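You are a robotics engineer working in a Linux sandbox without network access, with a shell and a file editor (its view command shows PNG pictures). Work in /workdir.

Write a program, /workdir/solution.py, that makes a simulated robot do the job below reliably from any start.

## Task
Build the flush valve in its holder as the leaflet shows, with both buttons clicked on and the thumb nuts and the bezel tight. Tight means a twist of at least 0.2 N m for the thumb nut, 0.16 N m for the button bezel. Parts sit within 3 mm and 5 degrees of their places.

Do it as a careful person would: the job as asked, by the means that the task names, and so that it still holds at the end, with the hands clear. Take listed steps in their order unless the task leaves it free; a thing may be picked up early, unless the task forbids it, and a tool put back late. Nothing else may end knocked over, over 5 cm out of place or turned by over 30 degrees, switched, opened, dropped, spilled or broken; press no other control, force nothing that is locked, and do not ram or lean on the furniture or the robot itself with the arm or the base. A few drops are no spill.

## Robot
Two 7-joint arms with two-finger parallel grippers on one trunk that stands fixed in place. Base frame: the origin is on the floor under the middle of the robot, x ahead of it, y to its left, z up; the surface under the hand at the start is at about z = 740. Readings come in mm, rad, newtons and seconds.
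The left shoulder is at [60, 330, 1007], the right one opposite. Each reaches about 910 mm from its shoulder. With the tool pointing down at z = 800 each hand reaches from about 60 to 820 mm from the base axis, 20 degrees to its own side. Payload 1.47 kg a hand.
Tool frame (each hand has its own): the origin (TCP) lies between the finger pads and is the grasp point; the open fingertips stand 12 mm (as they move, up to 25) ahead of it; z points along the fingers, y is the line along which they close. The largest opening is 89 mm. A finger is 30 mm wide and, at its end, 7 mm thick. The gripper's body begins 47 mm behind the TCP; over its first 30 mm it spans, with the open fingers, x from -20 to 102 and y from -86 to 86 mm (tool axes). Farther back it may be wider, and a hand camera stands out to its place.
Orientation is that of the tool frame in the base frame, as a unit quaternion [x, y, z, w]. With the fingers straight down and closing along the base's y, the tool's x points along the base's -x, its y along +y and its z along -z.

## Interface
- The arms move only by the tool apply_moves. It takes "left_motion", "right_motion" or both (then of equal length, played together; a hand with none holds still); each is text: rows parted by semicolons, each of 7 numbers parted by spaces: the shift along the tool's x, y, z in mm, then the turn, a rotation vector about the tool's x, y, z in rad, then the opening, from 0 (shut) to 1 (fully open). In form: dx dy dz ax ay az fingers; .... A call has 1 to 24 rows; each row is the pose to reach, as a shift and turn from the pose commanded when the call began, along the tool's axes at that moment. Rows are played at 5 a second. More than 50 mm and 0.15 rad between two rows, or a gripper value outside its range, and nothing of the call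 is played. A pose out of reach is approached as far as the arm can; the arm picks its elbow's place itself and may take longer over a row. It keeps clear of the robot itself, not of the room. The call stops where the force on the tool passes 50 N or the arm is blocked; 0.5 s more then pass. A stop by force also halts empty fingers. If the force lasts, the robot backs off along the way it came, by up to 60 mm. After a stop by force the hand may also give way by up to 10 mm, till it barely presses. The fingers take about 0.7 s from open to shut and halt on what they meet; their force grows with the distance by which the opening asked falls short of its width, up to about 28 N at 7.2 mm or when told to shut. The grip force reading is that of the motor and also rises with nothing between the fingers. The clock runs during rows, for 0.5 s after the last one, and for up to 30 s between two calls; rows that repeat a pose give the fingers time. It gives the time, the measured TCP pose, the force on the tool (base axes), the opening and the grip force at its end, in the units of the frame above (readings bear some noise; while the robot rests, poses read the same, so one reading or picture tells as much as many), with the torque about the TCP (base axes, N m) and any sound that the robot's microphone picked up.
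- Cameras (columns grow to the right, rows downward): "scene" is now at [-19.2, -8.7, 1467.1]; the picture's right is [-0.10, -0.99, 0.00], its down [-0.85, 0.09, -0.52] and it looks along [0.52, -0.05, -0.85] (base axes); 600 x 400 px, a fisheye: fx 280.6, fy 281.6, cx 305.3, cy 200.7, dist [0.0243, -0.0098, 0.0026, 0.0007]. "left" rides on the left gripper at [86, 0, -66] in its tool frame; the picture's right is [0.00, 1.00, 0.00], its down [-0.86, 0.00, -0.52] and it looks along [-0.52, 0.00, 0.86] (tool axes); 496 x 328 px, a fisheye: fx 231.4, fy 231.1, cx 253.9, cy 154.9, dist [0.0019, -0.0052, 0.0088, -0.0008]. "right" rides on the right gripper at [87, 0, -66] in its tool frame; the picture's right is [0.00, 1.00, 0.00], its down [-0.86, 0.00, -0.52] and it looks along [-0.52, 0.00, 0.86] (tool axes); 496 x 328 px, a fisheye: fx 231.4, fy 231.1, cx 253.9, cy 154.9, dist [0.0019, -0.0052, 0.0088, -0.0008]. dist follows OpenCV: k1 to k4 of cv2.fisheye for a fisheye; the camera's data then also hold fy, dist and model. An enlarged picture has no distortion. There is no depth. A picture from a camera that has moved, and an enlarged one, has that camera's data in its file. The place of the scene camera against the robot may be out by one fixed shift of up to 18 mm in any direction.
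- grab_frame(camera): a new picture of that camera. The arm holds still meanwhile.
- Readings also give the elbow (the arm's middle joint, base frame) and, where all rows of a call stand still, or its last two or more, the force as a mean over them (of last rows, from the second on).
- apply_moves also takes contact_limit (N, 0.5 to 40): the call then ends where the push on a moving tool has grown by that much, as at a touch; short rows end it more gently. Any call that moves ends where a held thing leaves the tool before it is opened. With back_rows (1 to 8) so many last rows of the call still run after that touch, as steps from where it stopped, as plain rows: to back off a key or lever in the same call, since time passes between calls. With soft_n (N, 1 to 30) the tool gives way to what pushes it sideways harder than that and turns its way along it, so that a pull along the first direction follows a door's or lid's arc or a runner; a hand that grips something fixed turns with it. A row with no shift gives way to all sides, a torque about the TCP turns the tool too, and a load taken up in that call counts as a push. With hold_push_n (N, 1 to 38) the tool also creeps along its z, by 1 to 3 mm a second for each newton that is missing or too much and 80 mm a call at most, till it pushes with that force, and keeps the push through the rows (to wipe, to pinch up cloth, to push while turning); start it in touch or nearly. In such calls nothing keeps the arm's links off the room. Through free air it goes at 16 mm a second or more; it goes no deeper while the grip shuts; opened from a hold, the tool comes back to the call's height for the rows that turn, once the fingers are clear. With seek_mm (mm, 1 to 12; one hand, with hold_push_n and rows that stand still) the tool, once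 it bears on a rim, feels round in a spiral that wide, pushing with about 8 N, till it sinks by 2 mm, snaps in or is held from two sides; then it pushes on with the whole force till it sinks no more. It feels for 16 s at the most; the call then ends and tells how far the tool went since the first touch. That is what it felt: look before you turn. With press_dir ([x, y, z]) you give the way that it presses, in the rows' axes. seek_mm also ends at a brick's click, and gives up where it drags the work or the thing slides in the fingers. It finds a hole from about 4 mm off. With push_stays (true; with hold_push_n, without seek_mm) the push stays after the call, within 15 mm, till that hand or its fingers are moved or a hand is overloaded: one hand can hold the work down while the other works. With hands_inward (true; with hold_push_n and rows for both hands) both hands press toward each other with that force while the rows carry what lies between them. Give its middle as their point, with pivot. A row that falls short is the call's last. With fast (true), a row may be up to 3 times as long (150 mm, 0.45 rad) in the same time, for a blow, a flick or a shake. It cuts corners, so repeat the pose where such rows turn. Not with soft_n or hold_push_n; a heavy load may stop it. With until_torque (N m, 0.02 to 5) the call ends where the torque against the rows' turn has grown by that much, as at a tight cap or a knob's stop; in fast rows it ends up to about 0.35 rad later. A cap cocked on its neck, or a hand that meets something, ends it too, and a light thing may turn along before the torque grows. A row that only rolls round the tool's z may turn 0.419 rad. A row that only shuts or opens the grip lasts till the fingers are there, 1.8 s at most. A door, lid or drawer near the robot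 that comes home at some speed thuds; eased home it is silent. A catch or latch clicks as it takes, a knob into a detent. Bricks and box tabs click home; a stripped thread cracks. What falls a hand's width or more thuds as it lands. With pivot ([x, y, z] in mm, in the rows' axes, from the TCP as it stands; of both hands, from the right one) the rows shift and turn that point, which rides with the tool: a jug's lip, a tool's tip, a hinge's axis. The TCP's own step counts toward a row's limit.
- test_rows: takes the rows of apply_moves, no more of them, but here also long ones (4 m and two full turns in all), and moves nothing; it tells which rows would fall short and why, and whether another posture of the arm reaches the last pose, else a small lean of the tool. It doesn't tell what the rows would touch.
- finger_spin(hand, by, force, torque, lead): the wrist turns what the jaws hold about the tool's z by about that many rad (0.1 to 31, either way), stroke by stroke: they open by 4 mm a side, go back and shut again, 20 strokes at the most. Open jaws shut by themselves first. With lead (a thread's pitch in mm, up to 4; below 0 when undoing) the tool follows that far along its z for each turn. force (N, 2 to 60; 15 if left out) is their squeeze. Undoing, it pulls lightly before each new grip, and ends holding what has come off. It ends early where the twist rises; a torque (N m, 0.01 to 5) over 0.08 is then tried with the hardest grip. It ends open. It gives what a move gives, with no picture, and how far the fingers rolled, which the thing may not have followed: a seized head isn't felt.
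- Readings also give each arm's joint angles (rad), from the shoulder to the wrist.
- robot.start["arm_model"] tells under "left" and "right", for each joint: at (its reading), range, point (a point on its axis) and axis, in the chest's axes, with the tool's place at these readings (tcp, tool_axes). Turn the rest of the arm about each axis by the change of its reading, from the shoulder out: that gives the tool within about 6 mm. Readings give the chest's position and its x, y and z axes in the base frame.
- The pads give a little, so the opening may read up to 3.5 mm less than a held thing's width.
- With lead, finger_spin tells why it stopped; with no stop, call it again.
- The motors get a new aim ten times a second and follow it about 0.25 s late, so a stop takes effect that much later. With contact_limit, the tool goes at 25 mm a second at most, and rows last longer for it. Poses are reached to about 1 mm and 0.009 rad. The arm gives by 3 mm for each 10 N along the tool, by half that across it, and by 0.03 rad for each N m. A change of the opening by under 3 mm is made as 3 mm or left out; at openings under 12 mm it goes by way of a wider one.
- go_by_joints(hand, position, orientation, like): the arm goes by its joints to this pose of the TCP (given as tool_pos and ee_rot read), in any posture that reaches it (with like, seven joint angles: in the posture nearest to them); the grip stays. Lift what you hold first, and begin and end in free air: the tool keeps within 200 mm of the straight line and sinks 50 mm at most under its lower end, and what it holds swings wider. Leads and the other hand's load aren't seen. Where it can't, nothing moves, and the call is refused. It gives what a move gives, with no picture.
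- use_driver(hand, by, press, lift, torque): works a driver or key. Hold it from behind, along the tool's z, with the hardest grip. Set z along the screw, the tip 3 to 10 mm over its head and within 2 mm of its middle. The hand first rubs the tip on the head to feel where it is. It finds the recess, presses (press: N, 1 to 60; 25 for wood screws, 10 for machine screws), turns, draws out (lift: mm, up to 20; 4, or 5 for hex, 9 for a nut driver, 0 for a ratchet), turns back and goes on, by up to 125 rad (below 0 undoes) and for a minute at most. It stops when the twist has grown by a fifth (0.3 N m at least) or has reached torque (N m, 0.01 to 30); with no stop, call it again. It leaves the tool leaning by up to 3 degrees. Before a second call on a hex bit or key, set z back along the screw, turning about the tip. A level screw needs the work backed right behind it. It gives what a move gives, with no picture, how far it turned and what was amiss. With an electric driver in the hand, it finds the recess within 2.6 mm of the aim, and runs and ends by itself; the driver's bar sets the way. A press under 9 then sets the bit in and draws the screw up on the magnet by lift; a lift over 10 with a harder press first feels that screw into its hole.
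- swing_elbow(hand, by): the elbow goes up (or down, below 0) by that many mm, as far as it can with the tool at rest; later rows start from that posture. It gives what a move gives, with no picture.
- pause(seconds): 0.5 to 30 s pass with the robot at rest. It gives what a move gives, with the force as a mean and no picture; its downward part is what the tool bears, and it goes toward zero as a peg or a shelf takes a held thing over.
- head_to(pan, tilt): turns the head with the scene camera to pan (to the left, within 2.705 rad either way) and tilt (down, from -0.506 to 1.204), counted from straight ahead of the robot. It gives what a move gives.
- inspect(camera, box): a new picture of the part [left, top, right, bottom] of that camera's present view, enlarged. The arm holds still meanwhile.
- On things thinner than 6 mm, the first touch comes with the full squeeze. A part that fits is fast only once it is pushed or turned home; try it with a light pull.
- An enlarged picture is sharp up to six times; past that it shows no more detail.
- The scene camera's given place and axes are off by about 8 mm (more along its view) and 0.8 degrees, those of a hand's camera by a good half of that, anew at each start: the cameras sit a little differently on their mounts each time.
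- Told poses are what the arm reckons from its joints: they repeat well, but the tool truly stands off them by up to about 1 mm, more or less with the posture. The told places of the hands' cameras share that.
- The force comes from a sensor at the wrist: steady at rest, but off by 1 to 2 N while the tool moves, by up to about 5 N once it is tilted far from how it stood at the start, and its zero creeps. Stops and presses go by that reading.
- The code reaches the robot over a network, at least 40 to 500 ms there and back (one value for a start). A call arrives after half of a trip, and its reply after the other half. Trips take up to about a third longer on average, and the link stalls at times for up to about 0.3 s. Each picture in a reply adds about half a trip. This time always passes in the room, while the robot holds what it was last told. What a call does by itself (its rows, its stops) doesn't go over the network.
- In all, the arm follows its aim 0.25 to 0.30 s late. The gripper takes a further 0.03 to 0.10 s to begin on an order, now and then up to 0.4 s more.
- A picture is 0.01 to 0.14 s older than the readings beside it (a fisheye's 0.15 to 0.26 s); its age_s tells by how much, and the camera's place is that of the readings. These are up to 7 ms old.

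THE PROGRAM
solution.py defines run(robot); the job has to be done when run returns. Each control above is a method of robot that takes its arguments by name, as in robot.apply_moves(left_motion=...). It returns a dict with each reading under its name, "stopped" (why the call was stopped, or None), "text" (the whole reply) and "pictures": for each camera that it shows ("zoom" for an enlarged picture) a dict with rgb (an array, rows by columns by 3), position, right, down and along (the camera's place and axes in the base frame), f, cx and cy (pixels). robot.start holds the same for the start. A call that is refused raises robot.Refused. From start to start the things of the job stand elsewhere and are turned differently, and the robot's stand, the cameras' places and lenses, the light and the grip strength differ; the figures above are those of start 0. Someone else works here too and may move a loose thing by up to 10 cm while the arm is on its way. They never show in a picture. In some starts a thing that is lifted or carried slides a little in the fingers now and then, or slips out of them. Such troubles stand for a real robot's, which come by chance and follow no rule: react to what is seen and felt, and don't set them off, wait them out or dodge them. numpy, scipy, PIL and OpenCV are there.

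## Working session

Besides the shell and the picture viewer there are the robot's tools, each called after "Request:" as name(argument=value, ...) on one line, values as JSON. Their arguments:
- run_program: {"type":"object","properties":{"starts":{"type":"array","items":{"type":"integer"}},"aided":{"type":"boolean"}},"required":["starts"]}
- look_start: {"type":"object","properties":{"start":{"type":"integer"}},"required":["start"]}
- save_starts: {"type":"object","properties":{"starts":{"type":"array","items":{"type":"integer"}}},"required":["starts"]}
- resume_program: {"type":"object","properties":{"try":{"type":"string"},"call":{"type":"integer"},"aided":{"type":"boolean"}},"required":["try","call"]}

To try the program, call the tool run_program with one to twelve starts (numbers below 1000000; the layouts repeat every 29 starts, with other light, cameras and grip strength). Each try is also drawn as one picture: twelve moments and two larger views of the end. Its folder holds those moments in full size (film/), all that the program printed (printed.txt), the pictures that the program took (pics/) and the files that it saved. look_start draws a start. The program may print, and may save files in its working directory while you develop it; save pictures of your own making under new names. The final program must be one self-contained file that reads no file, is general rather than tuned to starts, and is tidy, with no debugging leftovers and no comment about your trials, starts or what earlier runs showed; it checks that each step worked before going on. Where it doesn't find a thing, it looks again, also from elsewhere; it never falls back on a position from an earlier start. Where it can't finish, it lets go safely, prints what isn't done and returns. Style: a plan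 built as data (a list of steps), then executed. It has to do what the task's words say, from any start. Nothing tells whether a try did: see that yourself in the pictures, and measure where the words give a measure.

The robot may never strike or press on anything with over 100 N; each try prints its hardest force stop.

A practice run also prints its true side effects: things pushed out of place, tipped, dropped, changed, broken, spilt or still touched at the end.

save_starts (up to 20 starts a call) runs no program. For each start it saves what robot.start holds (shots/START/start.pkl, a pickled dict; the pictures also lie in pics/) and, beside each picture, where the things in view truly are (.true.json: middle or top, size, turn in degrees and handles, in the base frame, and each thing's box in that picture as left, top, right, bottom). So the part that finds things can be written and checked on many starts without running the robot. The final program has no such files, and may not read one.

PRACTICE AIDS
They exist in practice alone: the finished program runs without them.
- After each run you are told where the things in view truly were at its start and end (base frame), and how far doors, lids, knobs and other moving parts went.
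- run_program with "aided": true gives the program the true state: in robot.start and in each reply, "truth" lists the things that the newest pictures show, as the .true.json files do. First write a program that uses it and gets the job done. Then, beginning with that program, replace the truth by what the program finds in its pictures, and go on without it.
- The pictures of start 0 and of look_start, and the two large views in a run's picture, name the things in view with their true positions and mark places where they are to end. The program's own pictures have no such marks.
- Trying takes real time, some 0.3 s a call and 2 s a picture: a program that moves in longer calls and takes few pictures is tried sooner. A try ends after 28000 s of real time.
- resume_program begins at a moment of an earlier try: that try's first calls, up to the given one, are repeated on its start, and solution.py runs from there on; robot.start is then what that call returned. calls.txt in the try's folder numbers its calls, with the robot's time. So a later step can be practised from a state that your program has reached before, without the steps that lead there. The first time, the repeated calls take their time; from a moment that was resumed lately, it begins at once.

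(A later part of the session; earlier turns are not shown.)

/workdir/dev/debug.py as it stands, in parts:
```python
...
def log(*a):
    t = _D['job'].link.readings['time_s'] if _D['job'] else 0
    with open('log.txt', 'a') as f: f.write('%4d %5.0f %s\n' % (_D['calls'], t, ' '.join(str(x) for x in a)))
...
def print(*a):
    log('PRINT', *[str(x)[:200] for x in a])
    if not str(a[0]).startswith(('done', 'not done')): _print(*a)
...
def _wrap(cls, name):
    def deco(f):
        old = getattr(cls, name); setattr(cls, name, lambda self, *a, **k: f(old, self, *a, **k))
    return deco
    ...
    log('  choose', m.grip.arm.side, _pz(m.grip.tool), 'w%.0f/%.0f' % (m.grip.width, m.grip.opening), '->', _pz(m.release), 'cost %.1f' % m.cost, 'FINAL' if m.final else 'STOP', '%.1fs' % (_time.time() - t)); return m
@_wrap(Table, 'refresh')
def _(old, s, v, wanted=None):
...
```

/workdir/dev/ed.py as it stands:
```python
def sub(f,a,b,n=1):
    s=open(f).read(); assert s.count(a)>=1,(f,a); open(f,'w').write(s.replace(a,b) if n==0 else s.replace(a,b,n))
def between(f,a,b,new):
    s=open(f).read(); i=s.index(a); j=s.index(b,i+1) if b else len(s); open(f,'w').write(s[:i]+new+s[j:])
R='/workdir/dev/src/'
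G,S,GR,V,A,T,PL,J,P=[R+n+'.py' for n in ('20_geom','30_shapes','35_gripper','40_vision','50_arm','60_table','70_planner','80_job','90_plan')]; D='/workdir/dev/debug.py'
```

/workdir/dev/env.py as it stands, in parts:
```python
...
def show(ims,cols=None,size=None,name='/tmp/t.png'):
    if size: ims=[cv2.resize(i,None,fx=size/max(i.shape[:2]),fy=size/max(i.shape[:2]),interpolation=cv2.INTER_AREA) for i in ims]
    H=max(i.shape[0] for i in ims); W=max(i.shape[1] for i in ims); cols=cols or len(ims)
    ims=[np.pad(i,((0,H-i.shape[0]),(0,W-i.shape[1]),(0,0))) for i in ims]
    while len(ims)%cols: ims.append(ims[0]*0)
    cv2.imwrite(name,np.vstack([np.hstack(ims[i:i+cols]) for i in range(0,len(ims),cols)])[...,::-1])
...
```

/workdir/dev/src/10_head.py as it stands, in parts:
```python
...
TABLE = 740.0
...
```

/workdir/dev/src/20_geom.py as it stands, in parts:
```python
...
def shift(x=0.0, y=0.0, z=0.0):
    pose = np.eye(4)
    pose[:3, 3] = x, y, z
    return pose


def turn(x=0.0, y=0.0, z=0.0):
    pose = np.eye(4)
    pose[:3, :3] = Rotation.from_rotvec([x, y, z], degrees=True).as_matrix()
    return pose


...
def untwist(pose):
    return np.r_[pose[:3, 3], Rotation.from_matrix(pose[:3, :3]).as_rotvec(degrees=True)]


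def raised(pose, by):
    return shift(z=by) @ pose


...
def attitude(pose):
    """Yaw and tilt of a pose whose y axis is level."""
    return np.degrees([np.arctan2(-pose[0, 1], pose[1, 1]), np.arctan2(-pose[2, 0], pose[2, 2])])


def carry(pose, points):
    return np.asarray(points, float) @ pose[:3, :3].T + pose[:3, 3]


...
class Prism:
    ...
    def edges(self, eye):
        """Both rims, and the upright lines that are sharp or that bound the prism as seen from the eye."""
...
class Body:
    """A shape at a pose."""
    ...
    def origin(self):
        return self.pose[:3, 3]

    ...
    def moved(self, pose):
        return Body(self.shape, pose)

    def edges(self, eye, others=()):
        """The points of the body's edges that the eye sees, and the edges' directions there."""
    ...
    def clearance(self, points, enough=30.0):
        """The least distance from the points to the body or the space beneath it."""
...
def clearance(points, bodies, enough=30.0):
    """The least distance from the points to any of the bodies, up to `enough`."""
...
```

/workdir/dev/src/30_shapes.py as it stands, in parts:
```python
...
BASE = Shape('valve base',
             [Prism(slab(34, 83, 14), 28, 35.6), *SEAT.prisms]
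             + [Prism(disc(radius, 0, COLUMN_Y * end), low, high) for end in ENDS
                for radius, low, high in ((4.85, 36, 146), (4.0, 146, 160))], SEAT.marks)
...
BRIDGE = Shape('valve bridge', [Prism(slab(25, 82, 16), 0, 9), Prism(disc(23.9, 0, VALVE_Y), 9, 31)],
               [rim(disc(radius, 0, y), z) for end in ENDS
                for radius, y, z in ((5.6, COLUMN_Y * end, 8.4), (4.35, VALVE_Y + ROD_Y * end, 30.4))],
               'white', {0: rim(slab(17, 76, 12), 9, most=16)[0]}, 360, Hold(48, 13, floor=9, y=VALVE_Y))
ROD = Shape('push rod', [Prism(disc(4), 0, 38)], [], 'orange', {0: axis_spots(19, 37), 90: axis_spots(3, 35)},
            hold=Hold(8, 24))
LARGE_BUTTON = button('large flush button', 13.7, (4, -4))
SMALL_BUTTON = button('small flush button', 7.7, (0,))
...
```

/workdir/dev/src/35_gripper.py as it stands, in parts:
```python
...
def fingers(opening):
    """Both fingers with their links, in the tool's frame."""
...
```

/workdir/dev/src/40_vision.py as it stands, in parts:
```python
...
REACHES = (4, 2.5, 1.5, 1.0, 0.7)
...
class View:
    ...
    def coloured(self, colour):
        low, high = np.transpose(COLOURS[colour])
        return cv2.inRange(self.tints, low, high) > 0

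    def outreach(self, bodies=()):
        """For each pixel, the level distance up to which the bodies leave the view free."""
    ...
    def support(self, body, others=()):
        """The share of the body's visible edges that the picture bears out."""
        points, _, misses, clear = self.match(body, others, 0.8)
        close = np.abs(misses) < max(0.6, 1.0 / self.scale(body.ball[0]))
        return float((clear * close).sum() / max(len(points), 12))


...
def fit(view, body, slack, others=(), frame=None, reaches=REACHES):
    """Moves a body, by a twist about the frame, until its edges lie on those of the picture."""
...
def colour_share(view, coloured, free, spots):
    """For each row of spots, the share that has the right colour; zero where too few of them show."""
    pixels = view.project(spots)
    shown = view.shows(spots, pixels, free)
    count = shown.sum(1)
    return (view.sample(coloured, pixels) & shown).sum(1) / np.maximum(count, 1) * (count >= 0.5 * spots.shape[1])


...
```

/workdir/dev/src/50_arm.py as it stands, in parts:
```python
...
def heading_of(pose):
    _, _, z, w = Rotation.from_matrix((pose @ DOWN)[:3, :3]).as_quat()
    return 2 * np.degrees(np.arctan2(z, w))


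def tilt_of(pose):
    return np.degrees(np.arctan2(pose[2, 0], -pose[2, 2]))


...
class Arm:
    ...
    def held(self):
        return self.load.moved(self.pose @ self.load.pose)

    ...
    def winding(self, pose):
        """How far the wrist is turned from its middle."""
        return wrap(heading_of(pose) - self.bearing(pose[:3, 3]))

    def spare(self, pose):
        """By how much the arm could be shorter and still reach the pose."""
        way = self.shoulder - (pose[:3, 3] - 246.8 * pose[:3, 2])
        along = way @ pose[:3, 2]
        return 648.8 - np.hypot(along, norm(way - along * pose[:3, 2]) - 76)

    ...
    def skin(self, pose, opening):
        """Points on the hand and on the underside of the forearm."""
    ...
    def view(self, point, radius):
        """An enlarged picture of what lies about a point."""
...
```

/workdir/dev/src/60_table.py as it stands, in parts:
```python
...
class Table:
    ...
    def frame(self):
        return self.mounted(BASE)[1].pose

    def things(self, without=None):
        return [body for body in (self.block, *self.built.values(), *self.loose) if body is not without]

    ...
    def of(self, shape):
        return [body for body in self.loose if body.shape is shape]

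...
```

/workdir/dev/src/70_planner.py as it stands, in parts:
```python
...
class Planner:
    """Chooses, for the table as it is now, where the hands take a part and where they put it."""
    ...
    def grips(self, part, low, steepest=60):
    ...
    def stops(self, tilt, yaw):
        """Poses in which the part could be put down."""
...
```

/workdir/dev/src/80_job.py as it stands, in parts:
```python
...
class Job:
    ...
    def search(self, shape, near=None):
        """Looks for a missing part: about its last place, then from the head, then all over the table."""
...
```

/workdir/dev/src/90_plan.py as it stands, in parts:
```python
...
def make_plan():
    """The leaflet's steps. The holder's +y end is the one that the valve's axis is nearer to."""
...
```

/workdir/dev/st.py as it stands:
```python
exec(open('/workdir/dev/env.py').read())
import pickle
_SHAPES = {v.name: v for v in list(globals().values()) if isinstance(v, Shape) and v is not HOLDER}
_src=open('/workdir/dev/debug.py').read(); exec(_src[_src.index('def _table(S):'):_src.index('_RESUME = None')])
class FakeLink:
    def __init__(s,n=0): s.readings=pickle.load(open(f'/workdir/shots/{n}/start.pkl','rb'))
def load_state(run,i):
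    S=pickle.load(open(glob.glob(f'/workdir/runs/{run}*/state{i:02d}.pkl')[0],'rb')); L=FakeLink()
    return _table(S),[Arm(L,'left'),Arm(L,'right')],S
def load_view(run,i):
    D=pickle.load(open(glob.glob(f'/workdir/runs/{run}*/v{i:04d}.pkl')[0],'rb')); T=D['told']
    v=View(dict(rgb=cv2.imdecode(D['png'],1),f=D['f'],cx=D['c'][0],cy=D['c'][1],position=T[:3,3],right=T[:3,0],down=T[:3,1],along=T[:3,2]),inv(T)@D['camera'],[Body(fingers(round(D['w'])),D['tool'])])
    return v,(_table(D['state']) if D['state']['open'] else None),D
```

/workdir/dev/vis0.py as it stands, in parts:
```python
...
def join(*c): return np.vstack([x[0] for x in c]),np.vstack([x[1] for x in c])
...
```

Request:
run_program(starts=[0,2], aided=true)

```text
start 0: the program ran to its end; ended at 1497 s after 662 calls; force stops 0; side effects: none; picture: runs/029_start0/film.png
truly, at the start (base frame, mm): valve seal middle [436.0, 218.0, 748.0], turned 138.0 degrees; overflow tube middle [662.0, 234.0, 789.0], turned -7.0 degrees; large float middle [573.0, 275.0, 753.0], turned 86.0 degrees; float collar middle [553.0, 161.0, 747.0], turned 123.0 degrees; small float middle [724.0, 34.0, 751.0], turned 97.0 degrees; float collar middle [578.0, 352.0, 747.0], turned 17.0 degrees; column spacer middle [683.0, 101.0, 790.0], turned -64.0 degrees; push rod middle [565.0, -266.0, 763.0], turned -90.0 degrees; column spacer middle [683.0, -153.0, 790.0], turned 174.0 degrees; push rod middle [565.0, -314.0, 763.0], turned -90.0 degrees; valve bridge middle [496.0, -42.0, 755.0], turned -99.0 degrees; thumb nut middle [631.0, -218.0, 747.0], turned -66.0 degrees; thumb nut middle [734.0, -110.0, 747.0], turned -101.0 degrees; small flush button middle [513.0, -218.0, 749.0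], turned -94.0 degrees; large flush button middle [497.0, -333.0, 752.0], turned 127.0 degrees; button bezel middle [704.0, -393.0, 756.0], turned 129.0 degrees
truly, at the end (base frame, mm): valve seal middle [594.0, 0.0, 790.0], turned 120.0 degrees; overflow tube middle [595.0, 0.0, 835.0], turned -21.0 degrees; large float middle [594.0, -1.0, 805.0], turned 56.0 degrees; float collar middle [595.0, -1.0, 826.0], turned 107.0 degrees; small float middle [594.0, -1.0, 844.0], turned 83.0 degrees; float collar middle [594.0, -1.0, 863.0], turned -14.0 degrees; column spacer middle [594.0, 62.0, 826.0], turned -80.0 degrees; push rod middle [594.0, 11.0, 907.0], turned -59.0 degrees; column spacer middle [594.0, -73.0, 826.0], turned -168.0 degrees; push rod middle [594.0, -13.0, 907.0], turned -29.0 degrees; valve bridge middle [594.0, -6.0, 891.0], turned -90.0 degrees; thumb nut middle [594.0, -72.0, 892.0], turned -77.0 degrees; thumb nut middle [594.0, 62.0, 892.0], turned -67.0 degrees; small flush button middle [513.0, -218.0, 749.0], turned -94.0 degrees; large flush button middle [594.0, -10.0, 919.0], turned -90.0 degrees; button bezel middle [704.0, -393.0, 756.0], turned 129.0 degrees
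push the seal onto its seat: the valve seal has moved
put the small button on its rod: no hand has a way to take the small flush button
put the small button on its rod: no hand has a way to take the small flush button
put the small button on its rod: no hand has a way to take the small flush button
put the small button on its rod: no hand has a way to take the small flush button
put the small button on its rod: no hand has a way to take the small flush button
put the small button on its rod: no hand has a way to take the small flush button
stopped: it went wrong too often

start 2: the program ran to its end; ended at 1386 s after 642 calls; force stops 0; side effects: none; picture: runs/029_start2/film.png
truly, at the start (base frame, mm): valve seal middle [429.0, -53.0, 748.0], turned 3.0 degrees; overflow tube middle [763.0, 130.0, 789.0], turned 60.0 degrees; large float middle [670.0, 169.0, 753.0], turned -87.0 degrees; float collar middle [702.0, 5.0, 747.0], turned -163.0 degrees; small float middle [625.0, 385.0, 751.0], turned 167.0 degrees; float collar middle [602.0, 243.0, 747.0], turned 121.0 degrees; column spacer middle [753.0, -259.0, 790.0], turned 64.0 degrees; push rod middle [565.0, -266.0, 763.0], turned -90.0 degrees; column spacer middle [449.0, -422.0, 790.0], turned -16.0 degrees; push rod middle [565.0, -314.0, 763.0], turned -90.0 degrees; valve bridge middle [466.0, 98.0, 755.0], turned 59.0 degrees; thumb nut middle [639.0, -182.0, 747.0], turned 171.0 degrees; thumb nut middle [505.0, -307.0, 747.0], turned -151.0 degrees; small flush button middle [525.0, -140.0, 749.0], turned -87.0 degrees; large flush button middle [753.0, -381.0, 752.0], turned 99.0 degrees; button bezel middle [819.0, -152.0, 756.0], turned 10.0 degrees
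truly, at the end (base frame, mm): valve seal middle [594.0, 0.0, 790.0], turned 21.0 degrees; overflow tube middle [594.0, 0.0, 835.0], turned 45.0 degrees; large float middle [594.0, 0.0, 805.0], turned -101.0 degrees; float collar middle [595.0, 0.0, 825.0], turned -163.0 degrees; small float middle [594.0, 0.0, 844.0], turned 139.0 degrees; float collar middle [594.0, 1.0, 862.0], turned 106.0 degrees; column spacer middle [594.0, 62.0, 826.0], turned 92.0 degrees; column spacer middle [594.0, -72.0, 826.0], turned 30.0 degrees; push rod middle [594.0, -12.0, 907.0], turned -29.0 degrees; valve bridge middle [594.0, -5.0, 891.0], turned -90.0 degrees; thumb nut middle [594.0, 62.0, 892.0], turned -173.0 degrees; thumb nut middle [594.0, -72.0, 892.0], turned -155.0 degrees; small flush button middle [525.0, -140.0, 749.0], turned -87.0 degrees; large flush button middle [594.0, -9.0, 919.0], turned -90.0 degrees; button bezel middle [819.0, -152.0, 756.0], turned 10.0 degrees
put the small button on its rod: no hand has a way to take the small flush button
put the small button on its rod: no hand has a way to take the small flush button
put the small button on its rod: no hand has a way to take the small flush button
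put the small button on its rod: no hand has a way to take the small flush button
put the small button on its rod: no hand has a way to take the small flush button
put the small button on its rod: no hand has a way to take the small flush button
stopped: it went wrong too often
```

```bash
cd /workdir; cat > dev/sm.py <<'E'
import sys,glob,re
# compact story of runs: one line per step
for d in sorted(sum((glob.glob(f'/workdir/runs/{a}*/') for a in sys.argv[1:]),[])):
    print('==',d.split('/')[-2]); line=''
    for l in open(d+'log.txt'):
        t=l[11:].strip(); n=l[:4].strip()
        if t.startswith('STEP'): print(line) if line else 0; line='%s@%s:'%(t.split()[1],n)
        elif t.startswith('choose'): last=t
        elif t.startswith('slide'): line+=' ok' if 'True' in t else ' STUCK(%s)'%n
        elif t.startswith('TAKE'): line+=' '+t[5:]
        elif 'seek_mm' in t: line+=' seek'
        elif t.startswith('seat'): line+=' s'+t.split()[1]+'/'+re.search(r' r([-\d.]+)',t).group(1)[1:]
        elif t.startswith('held'):
            r=float(re.search(r' r([-\d.]+)',t).group(1)); dd=[abs(float(x)) for x in re.search(r' d \[(.*?)\]',t).group(1).split()]
            if r<0.65 or max(dd)>3: line+=' held(%s r%.2f d%.0f)'%(n,r,max(dd))
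        elif t.startswith('finger_spin'): line+=' spin'+('!' if 'torque asked' in t else '')
        elif 'heard' in t: line+=' '+re.search(r"heard[^']*",t).group(0)[7:30]
        elif t.startswith('SEARCH'): line+=' SEARCH(%s)'%n
        elif t.startswith('REFUSED'): line+=' REFUSED(%s)'%n
        elif t.startswith('PRINT') and not t.startswith(('PRINT done','PRINT not done')): line+=' [%s %s]'%(n,t.split(': ')[-1][:60])
        elif t.startswith('Traceback'): line+=' CRASH'
        elif t.startswith('END'): line+=' '+t
    print(line)
E
python - <<'E'
exec(open('/workdir/dev/ed.py').read())
sub(D,"@_wrap(Table, 'refresh')","""@_wrap(Job, 'take')
def _(old, s, part, m): log('TAKE', '%s%.0f%s' % (m.grip.arm.side[0].upper(), tilt_of(m.grip.tool), '' if m.final else '>')); return old(s, part, m)
@_wrap(Table, 'refresh')""")
E
python dev/sm.py 029; sed -n '/STEP 10/,/STEP 12/p;/STEP 16/,$p' runs/029_start0/log.txt | cut -c1-250 | head -64
```

```text
== 029_start0
0@1:
1@44: [53 the valve seal has moved] seek ok s0.4/.00
2@94: ok s-0.3/.00
3@128: ok s2.0/.00
4@163: ok s0.8/.00
5@202: ok s2.1/.00
6@237: seek ok s0.8/.00
7@276: ok s-0.7/.00
8@312: STUCK(344) ok s-1.0/.00
9@357: ok s0.0/.00
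10@394: ok s-0.2/.00
11@432: s1.2/.00 spin spin spin spin! spin! s2.3/.00
12@453: seek ok s0.9/.00
13@489: s0.9/.00 spin spin spin spin! spin! s2.4/.00
14@510: seek ok s-1.6/.00
15@546: held(567 r0.90 d4) held(571 r0.93 d3) seek ok s-1.6/.00
16@582: ok s0.3/.00
17@617: s0.3/.00 snap
18@629: [634 no hand has a way to take the small flush button] [639 no hand has a way to take the small flush button] [644 no hand has a way to take the small flush button] [649 no hand has a way to take the small flush button] [654 no hand has a way to take the small flush button] [659 no hand has a way to take the small flush button] [660 it went wrong too often] END real 2934
== 029_start2
0@1:
1@43: seek ok s0.0/.00
2@82: ok s-0.1/.00
3@116: ok s1.4/.00
4@151: ok s1.5/.00
5@188: ok s1.1/.00
6@224: seek ok s0.4/.00
7@261: ok s-0.9/.00
8@299: ok s-0.5/.00
9@335: ok s-0.0/.00
10@369: seek ok s-0.8/.00
11@405: s-0.3/.00 spin spin spin! spin! s1.8/.00
12@424: seek ok s-0.3/.00
13@460: s-0.2/.00 spin spin spin spin! spin! s0.9/.00
14@481: held(502 r0.91 d3) seek ok s-1.1/.00
15@517: held(538 r0.86 d3) seek ok s-0.3/.00
16@553: ok s-0.5/.00
17@588: s-0.6/.00 snap
18@600: SEARCH(605) [614 no hand has a way to take the small flush button] [619 no hand has a way to take the small flush button] [624 no hand has a way to take the small flush button] [629 no hand has a way to take the small flush button] [634 no hand has a way to take the small flush button] [639 no hand has a way to take the small flush button] [640 it went wrong too often] END real 3009
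 394   593 STEP 10 put a thumb nut on its column real 772
 395   593     test_rows {} | None F None w None  ['right hand would fall short: row 5, 6, 7 (row 5: the arm would meet the other arm; short by 28.0 mm and 0.087 rad; no clear posture reaches the last p']
 399   602   choose right [ 734.  -110.2  767.9] h15 t0.0 w25/39 -> [593.2  61.7 922. ] h61 t0.4 cost 2.2 FINAL 8.3s
 402   609   refresh thumb nut [ 734.1 -109.5  740. ] rot[ 0. -0. -0.] r0.89 truth [734.0, -110.0, 747.0] y-101.0 t0 z740.0
 403   609   choose right [ 734.1 -109.5  767.9] h15 t0.0 w25/39 -> [593.2  61.7 922. ] h61 t0.4 cost 2.2 FINAL 1.2s
 408   617   spot thumb nut [ 733.6 -109.3  740. ] rot[ 0.  0. -0.] r0.96
 412   622   spot thumb nut [ 733.3 -109.2  740. ] rot[-0.  0.  0.] r0.96
 420   633   held thumb nut [594.   61.3 935.6] rot[ 0.6 -1.9 46. ] r0.94 d [-0.   0.3 -0.1 -0.2  1.2 -0. ] truth [594.0, 61.0, 944.0] y-55.0 t1 z936.0
 420   633   sight valve base [593.3  61.7 900.6] yaw 0.5 sup 0.91
 424   637   held thumb nut [593.   63.3 905. ] rot[ 0.   0.5 46. ] r0.96 d [-0.2 -0.2  0.3  0.3 -0.  -0. ] truth [594.0, 63.0, 913.0] y-55.0 t1 z905.0
 424   637   sight valve base [593.7  63.  900. ] yaw 0.6 sup 0.92
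 427   641   slide True err [ 0.  -0.6 -0.4] bottom [593.3  63.1 893.4] F [0.0, -0.1, 0.2]
 431   645   seat -0.2 thumb nut [593.6  63.1 892.5] rot[ 0.2 -0.3  0.6] r0.00 truth [594.0, 63.0, 900.0] y-54.0 t0 z892.0
 431   645 PRINT done: put a thumb nut on its column
 432   646 STEP 11 tighten the thumb nut real 830
 437   651   seat 1.2 thumb nut [593.5  63.4 892.5] rot[ 0.2 -0.1  0.6] r0.00 truth [594.0, 63.0, 900.0] y-54.0 t0 z892.0
 441   707     finger_spin {'hand': 'right', 'by': 12.6, 'lead': 1.25, 'torque': 0.3} | [593.8, 61.8, 913.4] F [0.2, -0.1, 0.2] w 38.9  ['fingers rolled: 12.601', 'strokes: 6']
 443   759     finger_spin {'hand': 'right', 'by': 12.6, 'lead': 1.25, 'torque': 0.3} | [595.3, 60.8, 914.3] F [0.3, 0.0, 0.2] w 38.3  ['fingers rolled: 12.601', 'strokes: 6']
 445   811     finger_spin {'hand': 'right', 'by': 12.6, 'lead': 1.25, 'torque': 0.3} | [595.5, 60.8, 914.0] F [0.3, -0.3, 0.3] w 38.3  ['fingers rolled: 12.601', 'strokes: 6']
 447   823     finger_spin {'hand': 'right', 'by': 12.6, 'lead': 1.25, 'torque': 0.3} | [595.2, 61.6, 914.3] F [0.4, 0.0, 0.1] w 38.3 the twist at the wrist rose to the torque asked for ['fingers rolled: 0.035', 'strokes: 2']
 449   836     finger_spin {'hand': 'right', 'by': 12.6, 'lead': 1.25, 'torque': 0.3} | [594.1, 61.5, 914.5] F [0.3, 0.0, 0.1] w 38.3 the twist at the wrist rose to the torque asked for ['fingers rolled: 0.017', 'strokes: 2']
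 452   839   seat 2.3 thumb nut [594.5  62.6 885. ] rot[ 0.4 -0.   0.6] r0.00 truth [595.0, 63.0, 892.0] y-67.0 t0 z885.0
 452   839 PRINT done: tighten the thumb nut
 453   841 STEP 12 put a thumb nut on its column real 1535
 582  1187 STEP 16 put the large button on its rod real 2490
 583  1187   choose right [ 500.1 -339.3  775.7] h-56 t0.0 w42/56 -> [597.6  -2.  943.7] h91 t-0.2 cost 2.9 FINAL 0.3s
 587  1195   refresh large flush button [ 494.6 -330.6  740. ] rot[ -0.    0.  127.7] r0.72 truth [497.0, -333.0, 752.0] y127.0 t0 z740.0
 588  1195   choose right [ 500.7 -338.5  775.7] h-52 t0.0 w42/56 -> [597.6  -2.  943.7] h91 t-0.2 cost 2.8 FINAL 0.6s
 592  1200   spot large flush button [ 494.1 -330.3  740. ] rot[ -0.    0.  126.6] r0.96
 596  1205   spot large flush button [ 493.9 -330.   740. ] rot[ -0.    0.  126.9] r1.00
 605  1220   held large flush button [598.  -11.8 959.3] rot[ -0.8   1.  -88.7] r1.00 d [ 0.4 -0.2  0.5 -0.1  0.5 -0. ] truth [598.0, -8.0, 972.0] y-89.0 t1 z959.0
 605  1220   sight valve bridge [594.3 -13.3 926.1] yaw -0.0 sup 0.91
 609  1224   held large flush button [594.3 -13.3 931.6] rot[  0.3  -0.1 -89.4] r1.00 d [ 0.4 -0.3 -0.7 -0.3 -0.1 -0.3] truth [594.0, -10.0, 944.0] y-90.0 t0 z931.0
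 609  1224   sight valve bridge [593.9 -13.3 926. ] yaw 0.1 sup 0.93
 612  1229   slide True err [0.3 0.  0.4] bottom [594.3 -13.  909.2] F [0.6, -0.4, -0.3]
 616  1232   seat 0.3 large flush button [594.5 -13.4 908. ] rot[  0.2   0.  -90.1] r0.00 truth [594.0, -10.0, 920.0] y-90.0 t0 z908.0
 616  1232 PRINT done: put the large button on its rod
 617  1234 STEP 17 click the large button on real 2536
 622  1240   seat 0.3 large flush button [593.8 -12.9 908. ] rot[  0.2  -0.5 -89.1] r0.00 truth [594.0, -10.0, 920.0] y-90.0 t0 z908.0
 625  1245     apply_moves {'contact_limit': 3} | [594.3, -13.1, 956.6] F [0.4, -0.4, 0.1] w 0.0 stopped in row 6 (right hand): TOUCH's l []
 626  1248     apply_moves {'hold_push_n': 38} | [595.6, -12.5, 955.5] F [-9.9, -7.8, 36.9] w 0.0  ['heard: snap']
 628  1254 PRINT done: click the large button on
 629  1255 STEP 18 put the small button on its rod real 2589
 634  1277   refresh small flush button [ 511.2 -230.8  749. ] rot[-66.1  71.3  66.1] r0.99 truth [513.0, -218.0, 749.0] y-94.0 t90 z740.0
 634  1277 PRINT put the small button on its rod: no hand has a way to take the small flush button
 639  1317   refresh small flush button [ 511.4 -230.8  749. ] rot[-66.1  71.3  66.1] r0.99 truth [513.0, -218.0, 749.0] y-94.0 t90 z740.0
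 639  1317 PRINT put the small button on its rod: no hand has a way to take the small flush button
 644  1356   refresh small flush button [ 511.4 -231.   749. ] rot[-66.1  71.3  66.1] r0.97 truth [513.0, -218.0, 749.0] y-94.0 t90 z740.0
 644  1356 PRINT put the small button on its rod: no hand has a way to take the small flush button
 649  1394   refresh small flush button [ 511.2 -230.8  749. ] rot[-66.1  71.3  66.1] r0.99 truth [513.0, -218.0, 749.0] y-94.0 t90 z740.0
 649  1394 PRINT put the small button on its rod: no hand has a way to take the small flush button
 654  1433   refresh small flush button [ 511.2 -230.7  749. ] rot[-66.   71.3  66. ] r0.99 truth [513.0, -218.0, 749.0] y-94.0 t90 z740.0
 654  1433 PRINT put the small button on its rod: no hand has a way to take the small flush button
 659  1473   refresh small flush button [ 511.3 -230.8  749. ] rot[-66.1  71.3  66.1] r0.97 truth [513.0, -218.0, 749.0] y-94.0 t90 z740.0
 659  1473 PRINT put the small button on its rod: no hand has a way to take the small flush button
 660  1493 PRINT stopped: it went wrong too often
 660  1493 PRINT not done: put the small button on its rod; click the small button on; put the bezel over the buttons; tighten the bezel
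 662  1497 END real 2934
```

```bash
cd /workdir; cat > /tmp/a.py <<'E'
exec(open('/workdir/dev/st.py').read())
tb,arms,S=load_state('029_start0',18); plan=make_plan(); st=plan[18]
part=tb.of(SMALL_BUTTON)[0]; print(part.origin,attitude(part.pose))
P=Planner(arms,tb,part,False)
for b in tb.built.values(): print(b.shape.name,b.origin,untwist(b.pose)[3:]) if b.shape in (LARGE_BUTTON,BRIDGE,ROD,BASE) else 0
stop=next(P.stops(0,90)); print(stop.origin)
G=list(P.grips(stop,17,0)); print(len(G))
goal=raised(tb.frame@st.place,st.drop)
for g in G:
    rel=inv(stop.pose)@g.tool; t=goal@rel
    sk=np.vstack([g.arm.skin(t,g.width+7),carry(t,fingers(round(g.width)).skin)])
    b=min(P.obstacles,key=lambda b:b.clearance(sk))
    print(g.arm.side,round(heading_of(t)),round(g.width),round(g.arm.winding(t)),round(g.arm.spare(t)),b.shape.name,round(b.clearance(sk),1))
E
python /tmp/a.py
```

```text
[ 511.54 -229.13  749.  ] [85.67 90.  ]
valve base [594.11  -5.72 738.62] [-0.2   0.98  0.64]
valve bridge [594.12  -6.15 876.  ] [ 0.19 -0.23  0.09]
push rod [593.56  11.75 888.  ] [-0.11  0.19  0.18]
push rod [594.18 -15.42 888.  ] [-0.25  0.05  0.31]
large flush button [593.79 -12.85 908.  ] [  0.22  -0.46 -89.12]
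[434.87  -2.08 740.  ]
8
left 91 41 122 60 large flush button 0.3
right 91 41 59 54 large flush button 0.3
left -89 41 -58 60 large flush button 0.3
right -89 41 -121 54 large flush button 0.3
left 181 17 -149 63 large flush button -0.3
right 181 17 148 50 large flush button -0.3
left 1 17 31 63 large flush button -0.3
right 1 17 -32 50 large flush button -0.3
```

```bash
cd /workdir; cat > /tmp/a.py <<'E'
exec(open('/workdir/dev/st.py').read())
import re
plan=make_plan()
def rate(view,tb,step,seat):
    exp=Body(step.shape,shift(*carry(tb.frame,[0,step.y,0])[:2],TABLE+seat)@turn(z=attitude(tb.frame)[0]+step.yaw))
    others=[b for b in tb.things() if b is not tb.built.get(step)]; out=[]
    col=view.coloured(step.shape.colour); free=view.outreach()
    for h in (0,5,10,15,20):
        s=fit(view,exp.moved(raised(exp.pose,h)),(0.8,0.8,2,0.5,0.5,3 if step.shape.period else 0),others,reaches=REACHES[1:])
        pts=s.edges(view.eye,[*view.screens,*others])[0]
        sh=colour_share(view,col,free,carry(s.pose,step.shape.rests[0])[None])[0]
        out.append('%.1f:%.2f/%.1f'%(s.origin[2]-exp.origin[2],view.support(s,others),sh))
    return ' '.join(out)
for run in sys.argv[1:]:
    cur=None
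    for l in open(glob.glob(f'/workdir/runs/{run}*/log.txt')[0]):
        if 'STEP' in l: cur=int(l.split()[3])
        if l[11:].strip().startswith('seat') and isinstance(plan[cur],Fit):
            v,tb,D=load_view(run,int(l[:4])); nx=next((s for s in plan[cur+1:] if isinstance(s,Fit)),None)
            print(cur,'%-12s'%plan[cur].shape.name[-12:],rate(v,tb,plan[cur],plan[cur].seat),'| next',rate(v,tb,nx,nx.seat) if nx else '')
E
python /tmp/a.py 029_start0; grep -n "has moved" -B6 runs/029_start0/log.txt | cut -c1-160
```

```text
1 valve seal   0.5:0.97/0.9 0.6:0.97/0.9 0.9:0.95/0.9 13.7:0.34/0.9 21.0:0.18/0.5 | next 6.0:0.56/0.0 6.2:0.58/0.0 8.6:0.27/0.1 18.8:0.26/0.2 20.2:0.23/0.2
2 verflow tube -0.3:0.92/1.0 0.6:0.79/0.9 1.8:0.76/0.8 8.6:0.56/0.7 18.6:0.36/0.7 | next -8.1:0.46/0.0 -1.5:0.30/0.0 4.4:0.32/0.0 11.3:0.34/0.0 18.2:0.29/0.0
3 large float  2.0:0.95/0.8 1.7:0.86/0.7 1.9:0.85/0.7 13.1:0.39/0.7 22.0:0.53/0.3 | next -0.9:0.36/0.0 2.6:0.31/0.0 8.3:0.35/0.0 11.7:0.37/0.0 18.2:0.29/0.0
4 float collar 0.9:0.90/0.7 3.8:0.83/0.7 12.1:0.66/0.2 12.3:0.66/0.2 20.1:0.41/0.0 | next 0.6:0.36/0.0 6.7:0.38/0.0 8.3:0.42/0.0 12.2:0.40/0.0 18.8:0.32/0.0
5 small float  2.1:0.94/0.7 2.3:0.93/0.7 2.1:0.96/0.7 8.6:0.80/0.7 20.6:0.52/0.3 | next -2.7:0.41/0.0 -0.1:0.37/0.0 9.0:0.40/0.0 11.6:0.49/0.0 16.8:0.46/0.0
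6 float collar 0.9:0.85/0.6 4.0:0.82/0.7 3.4:0.45/0.2 10.6:0.40/0.1 20.1:0.34/0.1 | next 3.1:0.15/1.0 4.9:0.17/1.0 11.0:0.19/1.0 14.5:0.19/1.0 20.8:0.19/0.0
7 olumn spacer -0.4:0.89/1.0 1.4:0.85/1.0 7.8:0.67/1.0 13.2:0.48/1.0 19.5:0.44/1.0 | next -2.1:0.12/0.0 6.0:0.12/0.0 12.5:0.08/0.0 15.0:0.01/0.0 20.0:0.00/0.0
8 olumn spacer -0.0:0.90/1.0 0.4:0.92/1.0 4.6:0.75/1.0 11.7:0.60/1.0 17.5:0.53/1.0 | next -1.1:0.41/0.6 3.0:0.38/0.4 6.7:0.32/0.2 16.0:0.23/0.0 19.6:0.33/0.0
9 valve bridge -0.0:0.93/0.9 0.0:0.94/0.9 9.8:0.35/1.0 17.1:0.30/0.6 20.5:0.24/0.5 | next -0.2:0.10/0.0 5.0:0.00/0.0 10.0:0.00/0.0 15.0:0.00/0.0 20.0:0.00/0.0
10 thumb nut    -0.1:0.91/1.0 4.0:0.81/1.0 12.7:0.43/0.3 12.3:0.58/0.3 20.7:0.38/0.2 | next 0.0:0.00/0.0 5.0:0.00/0.0 10.0:0.00/0.0 15.0:0.00/0.0 20.0:0.00/0.0
12 thumb nut    1.1:0.93/1.0 1.2:0.96/1.0 13.6:0.46/0.3 14.3:0.47/0.2 19.4:0.24/0.3 | next 0.0:0.00/0.0 5.0:0.00/0.0 10.0:0.00/0.0 15.0:0.00/0.0 20.0:0.00/0.0
14 push rod     -0.2:1.00/1.0 5.3:0.50/1.0 9.3:0.56/0.8 17.5:0.44/0.2 19.0:0.43/0.2 | next -0.0:0.17/0.0 5.0:0.25/0.0 10.0:0.25/0.0 15.0:0.25/0.0 19.9:0.33/0.0
15 push rod     -0.6:0.99/1.0 2.1:0.93/1.0 9.8:0.77/0.6 15.2:0.76/0.4 22.4:0.77/0.2 | next 0.6:0.41/0.9 4.5:0.42/0.7 8.5:0.47/0.8 15.4:0.45/0.6 20.1:0.41/0.6
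16 flush button 0.3:0.96/1.0 3.5:0.45/1.0 7.6:0.56/0.8 12.7:0.38/0.8 17.1:0.48/0.6 | next 2.2:0.66/0.8 1.5:0.76/0.8 4.7:0.66/0.8 9.6:0.56/0.9 16.2:0.47/0.9
5-  43    76 PRINT done: find the holder and the parts
6-  44    87 STEP 1 push the seal onto its seat real 83
7-  45    87   choose left [435.2 217.6 771. ] h-30 t0.0 w20/34 -> [594.9  -0.2 813. ] h-45 t0.0 cost 2.1 FINAL 0.7s
8-  48    93   refresh valve seal [436.5 218.6 740. ] rot[ 0. -0. -0.] r0.95 truth [436.0, 218.0, 748.0] y138.0 t0 z740.0
9-  49    93   choose left [436.5 218.6 771. ] h-30 t0.0 w20/34 -> [594.9  -0.2 813. ] h-45 t-0.0 cost 2.1 FINAL 0.6s
10-  53    98   spot None
11:  53    98 PRINT push the seal onto its seat: the valve seal has moved
```

```bash
cd /workdir; sed -n 12,20p runs/029_start0/log.txt | cut -c1-160; python - <<'E'
exec(open('/workdir/dev/env.py').read())
fs=sorted(glob.glob('/workdir/runs/029_start0/d00[45]*.jpg'))[1:5]; print(fs)
show([cv2.imread(f)[...,::-1] for f in fs],size=330)
E
```

```text
  55   101   choose left [436.5 218.6 771. ] h-30 t0.0 w20/34 -> [594.9  -0.2 813. ] h-45 t-0.0 cost 2.1 FINAL 0.6s
  58   104   refresh valve seal [447.  168.2 740. ] rot[ 0. -0.  0.] r0.99 truth [447.0, 168.0, 748.0] y138.0 t0 z740.0
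  59   104   choose left [447.  168.2 771. ] h-30 t0.0 w20/34 -> [594.9  -0.2 813. ] h-45 t-0.0 cost 2.1 FINAL 0.6s
  62   108   refresh valve seal [446.9 168.1 740. ] rot[ 0. -0.  0.] r0.93 truth [447.0, 168.0, 748.0] y138.0 t0 z740.0
  63   108   choose left [446.9 168.1 771. ] h-30 t0.0 w20/34 -> [594.9  -0.2 813. ] h-45 t-0.0 cost 2.1 FINAL 0.6s
  67   112   spot valve seal [446.7 167.9 740. ] rot[-0. -0.  0.] r0.96
  71   117   spot valve seal [446.6 168.1 740. ] rot[-0. -0.  0.] r0.97
  79   128   held valve seal [594.2  -1.4 863. ] rot[ -0.6  -0.4 -14.9] r0.93 d [-0.7  0.5  0.1 -0.1  0.5  0. ] truth [595.0, -1.0, 871.0] y123.0 t0 z863.0
  79   128   sight valve base [594.9  -0.2 828. ] yaw 0.3 sup 0.90
['/workdir/runs/029_start0/d0048_refresh.jpg', '/workdir/runs/029_start0/d0053_spot.jpg', '/workdir/runs/029_start0/d0058_refresh.jpg']
```

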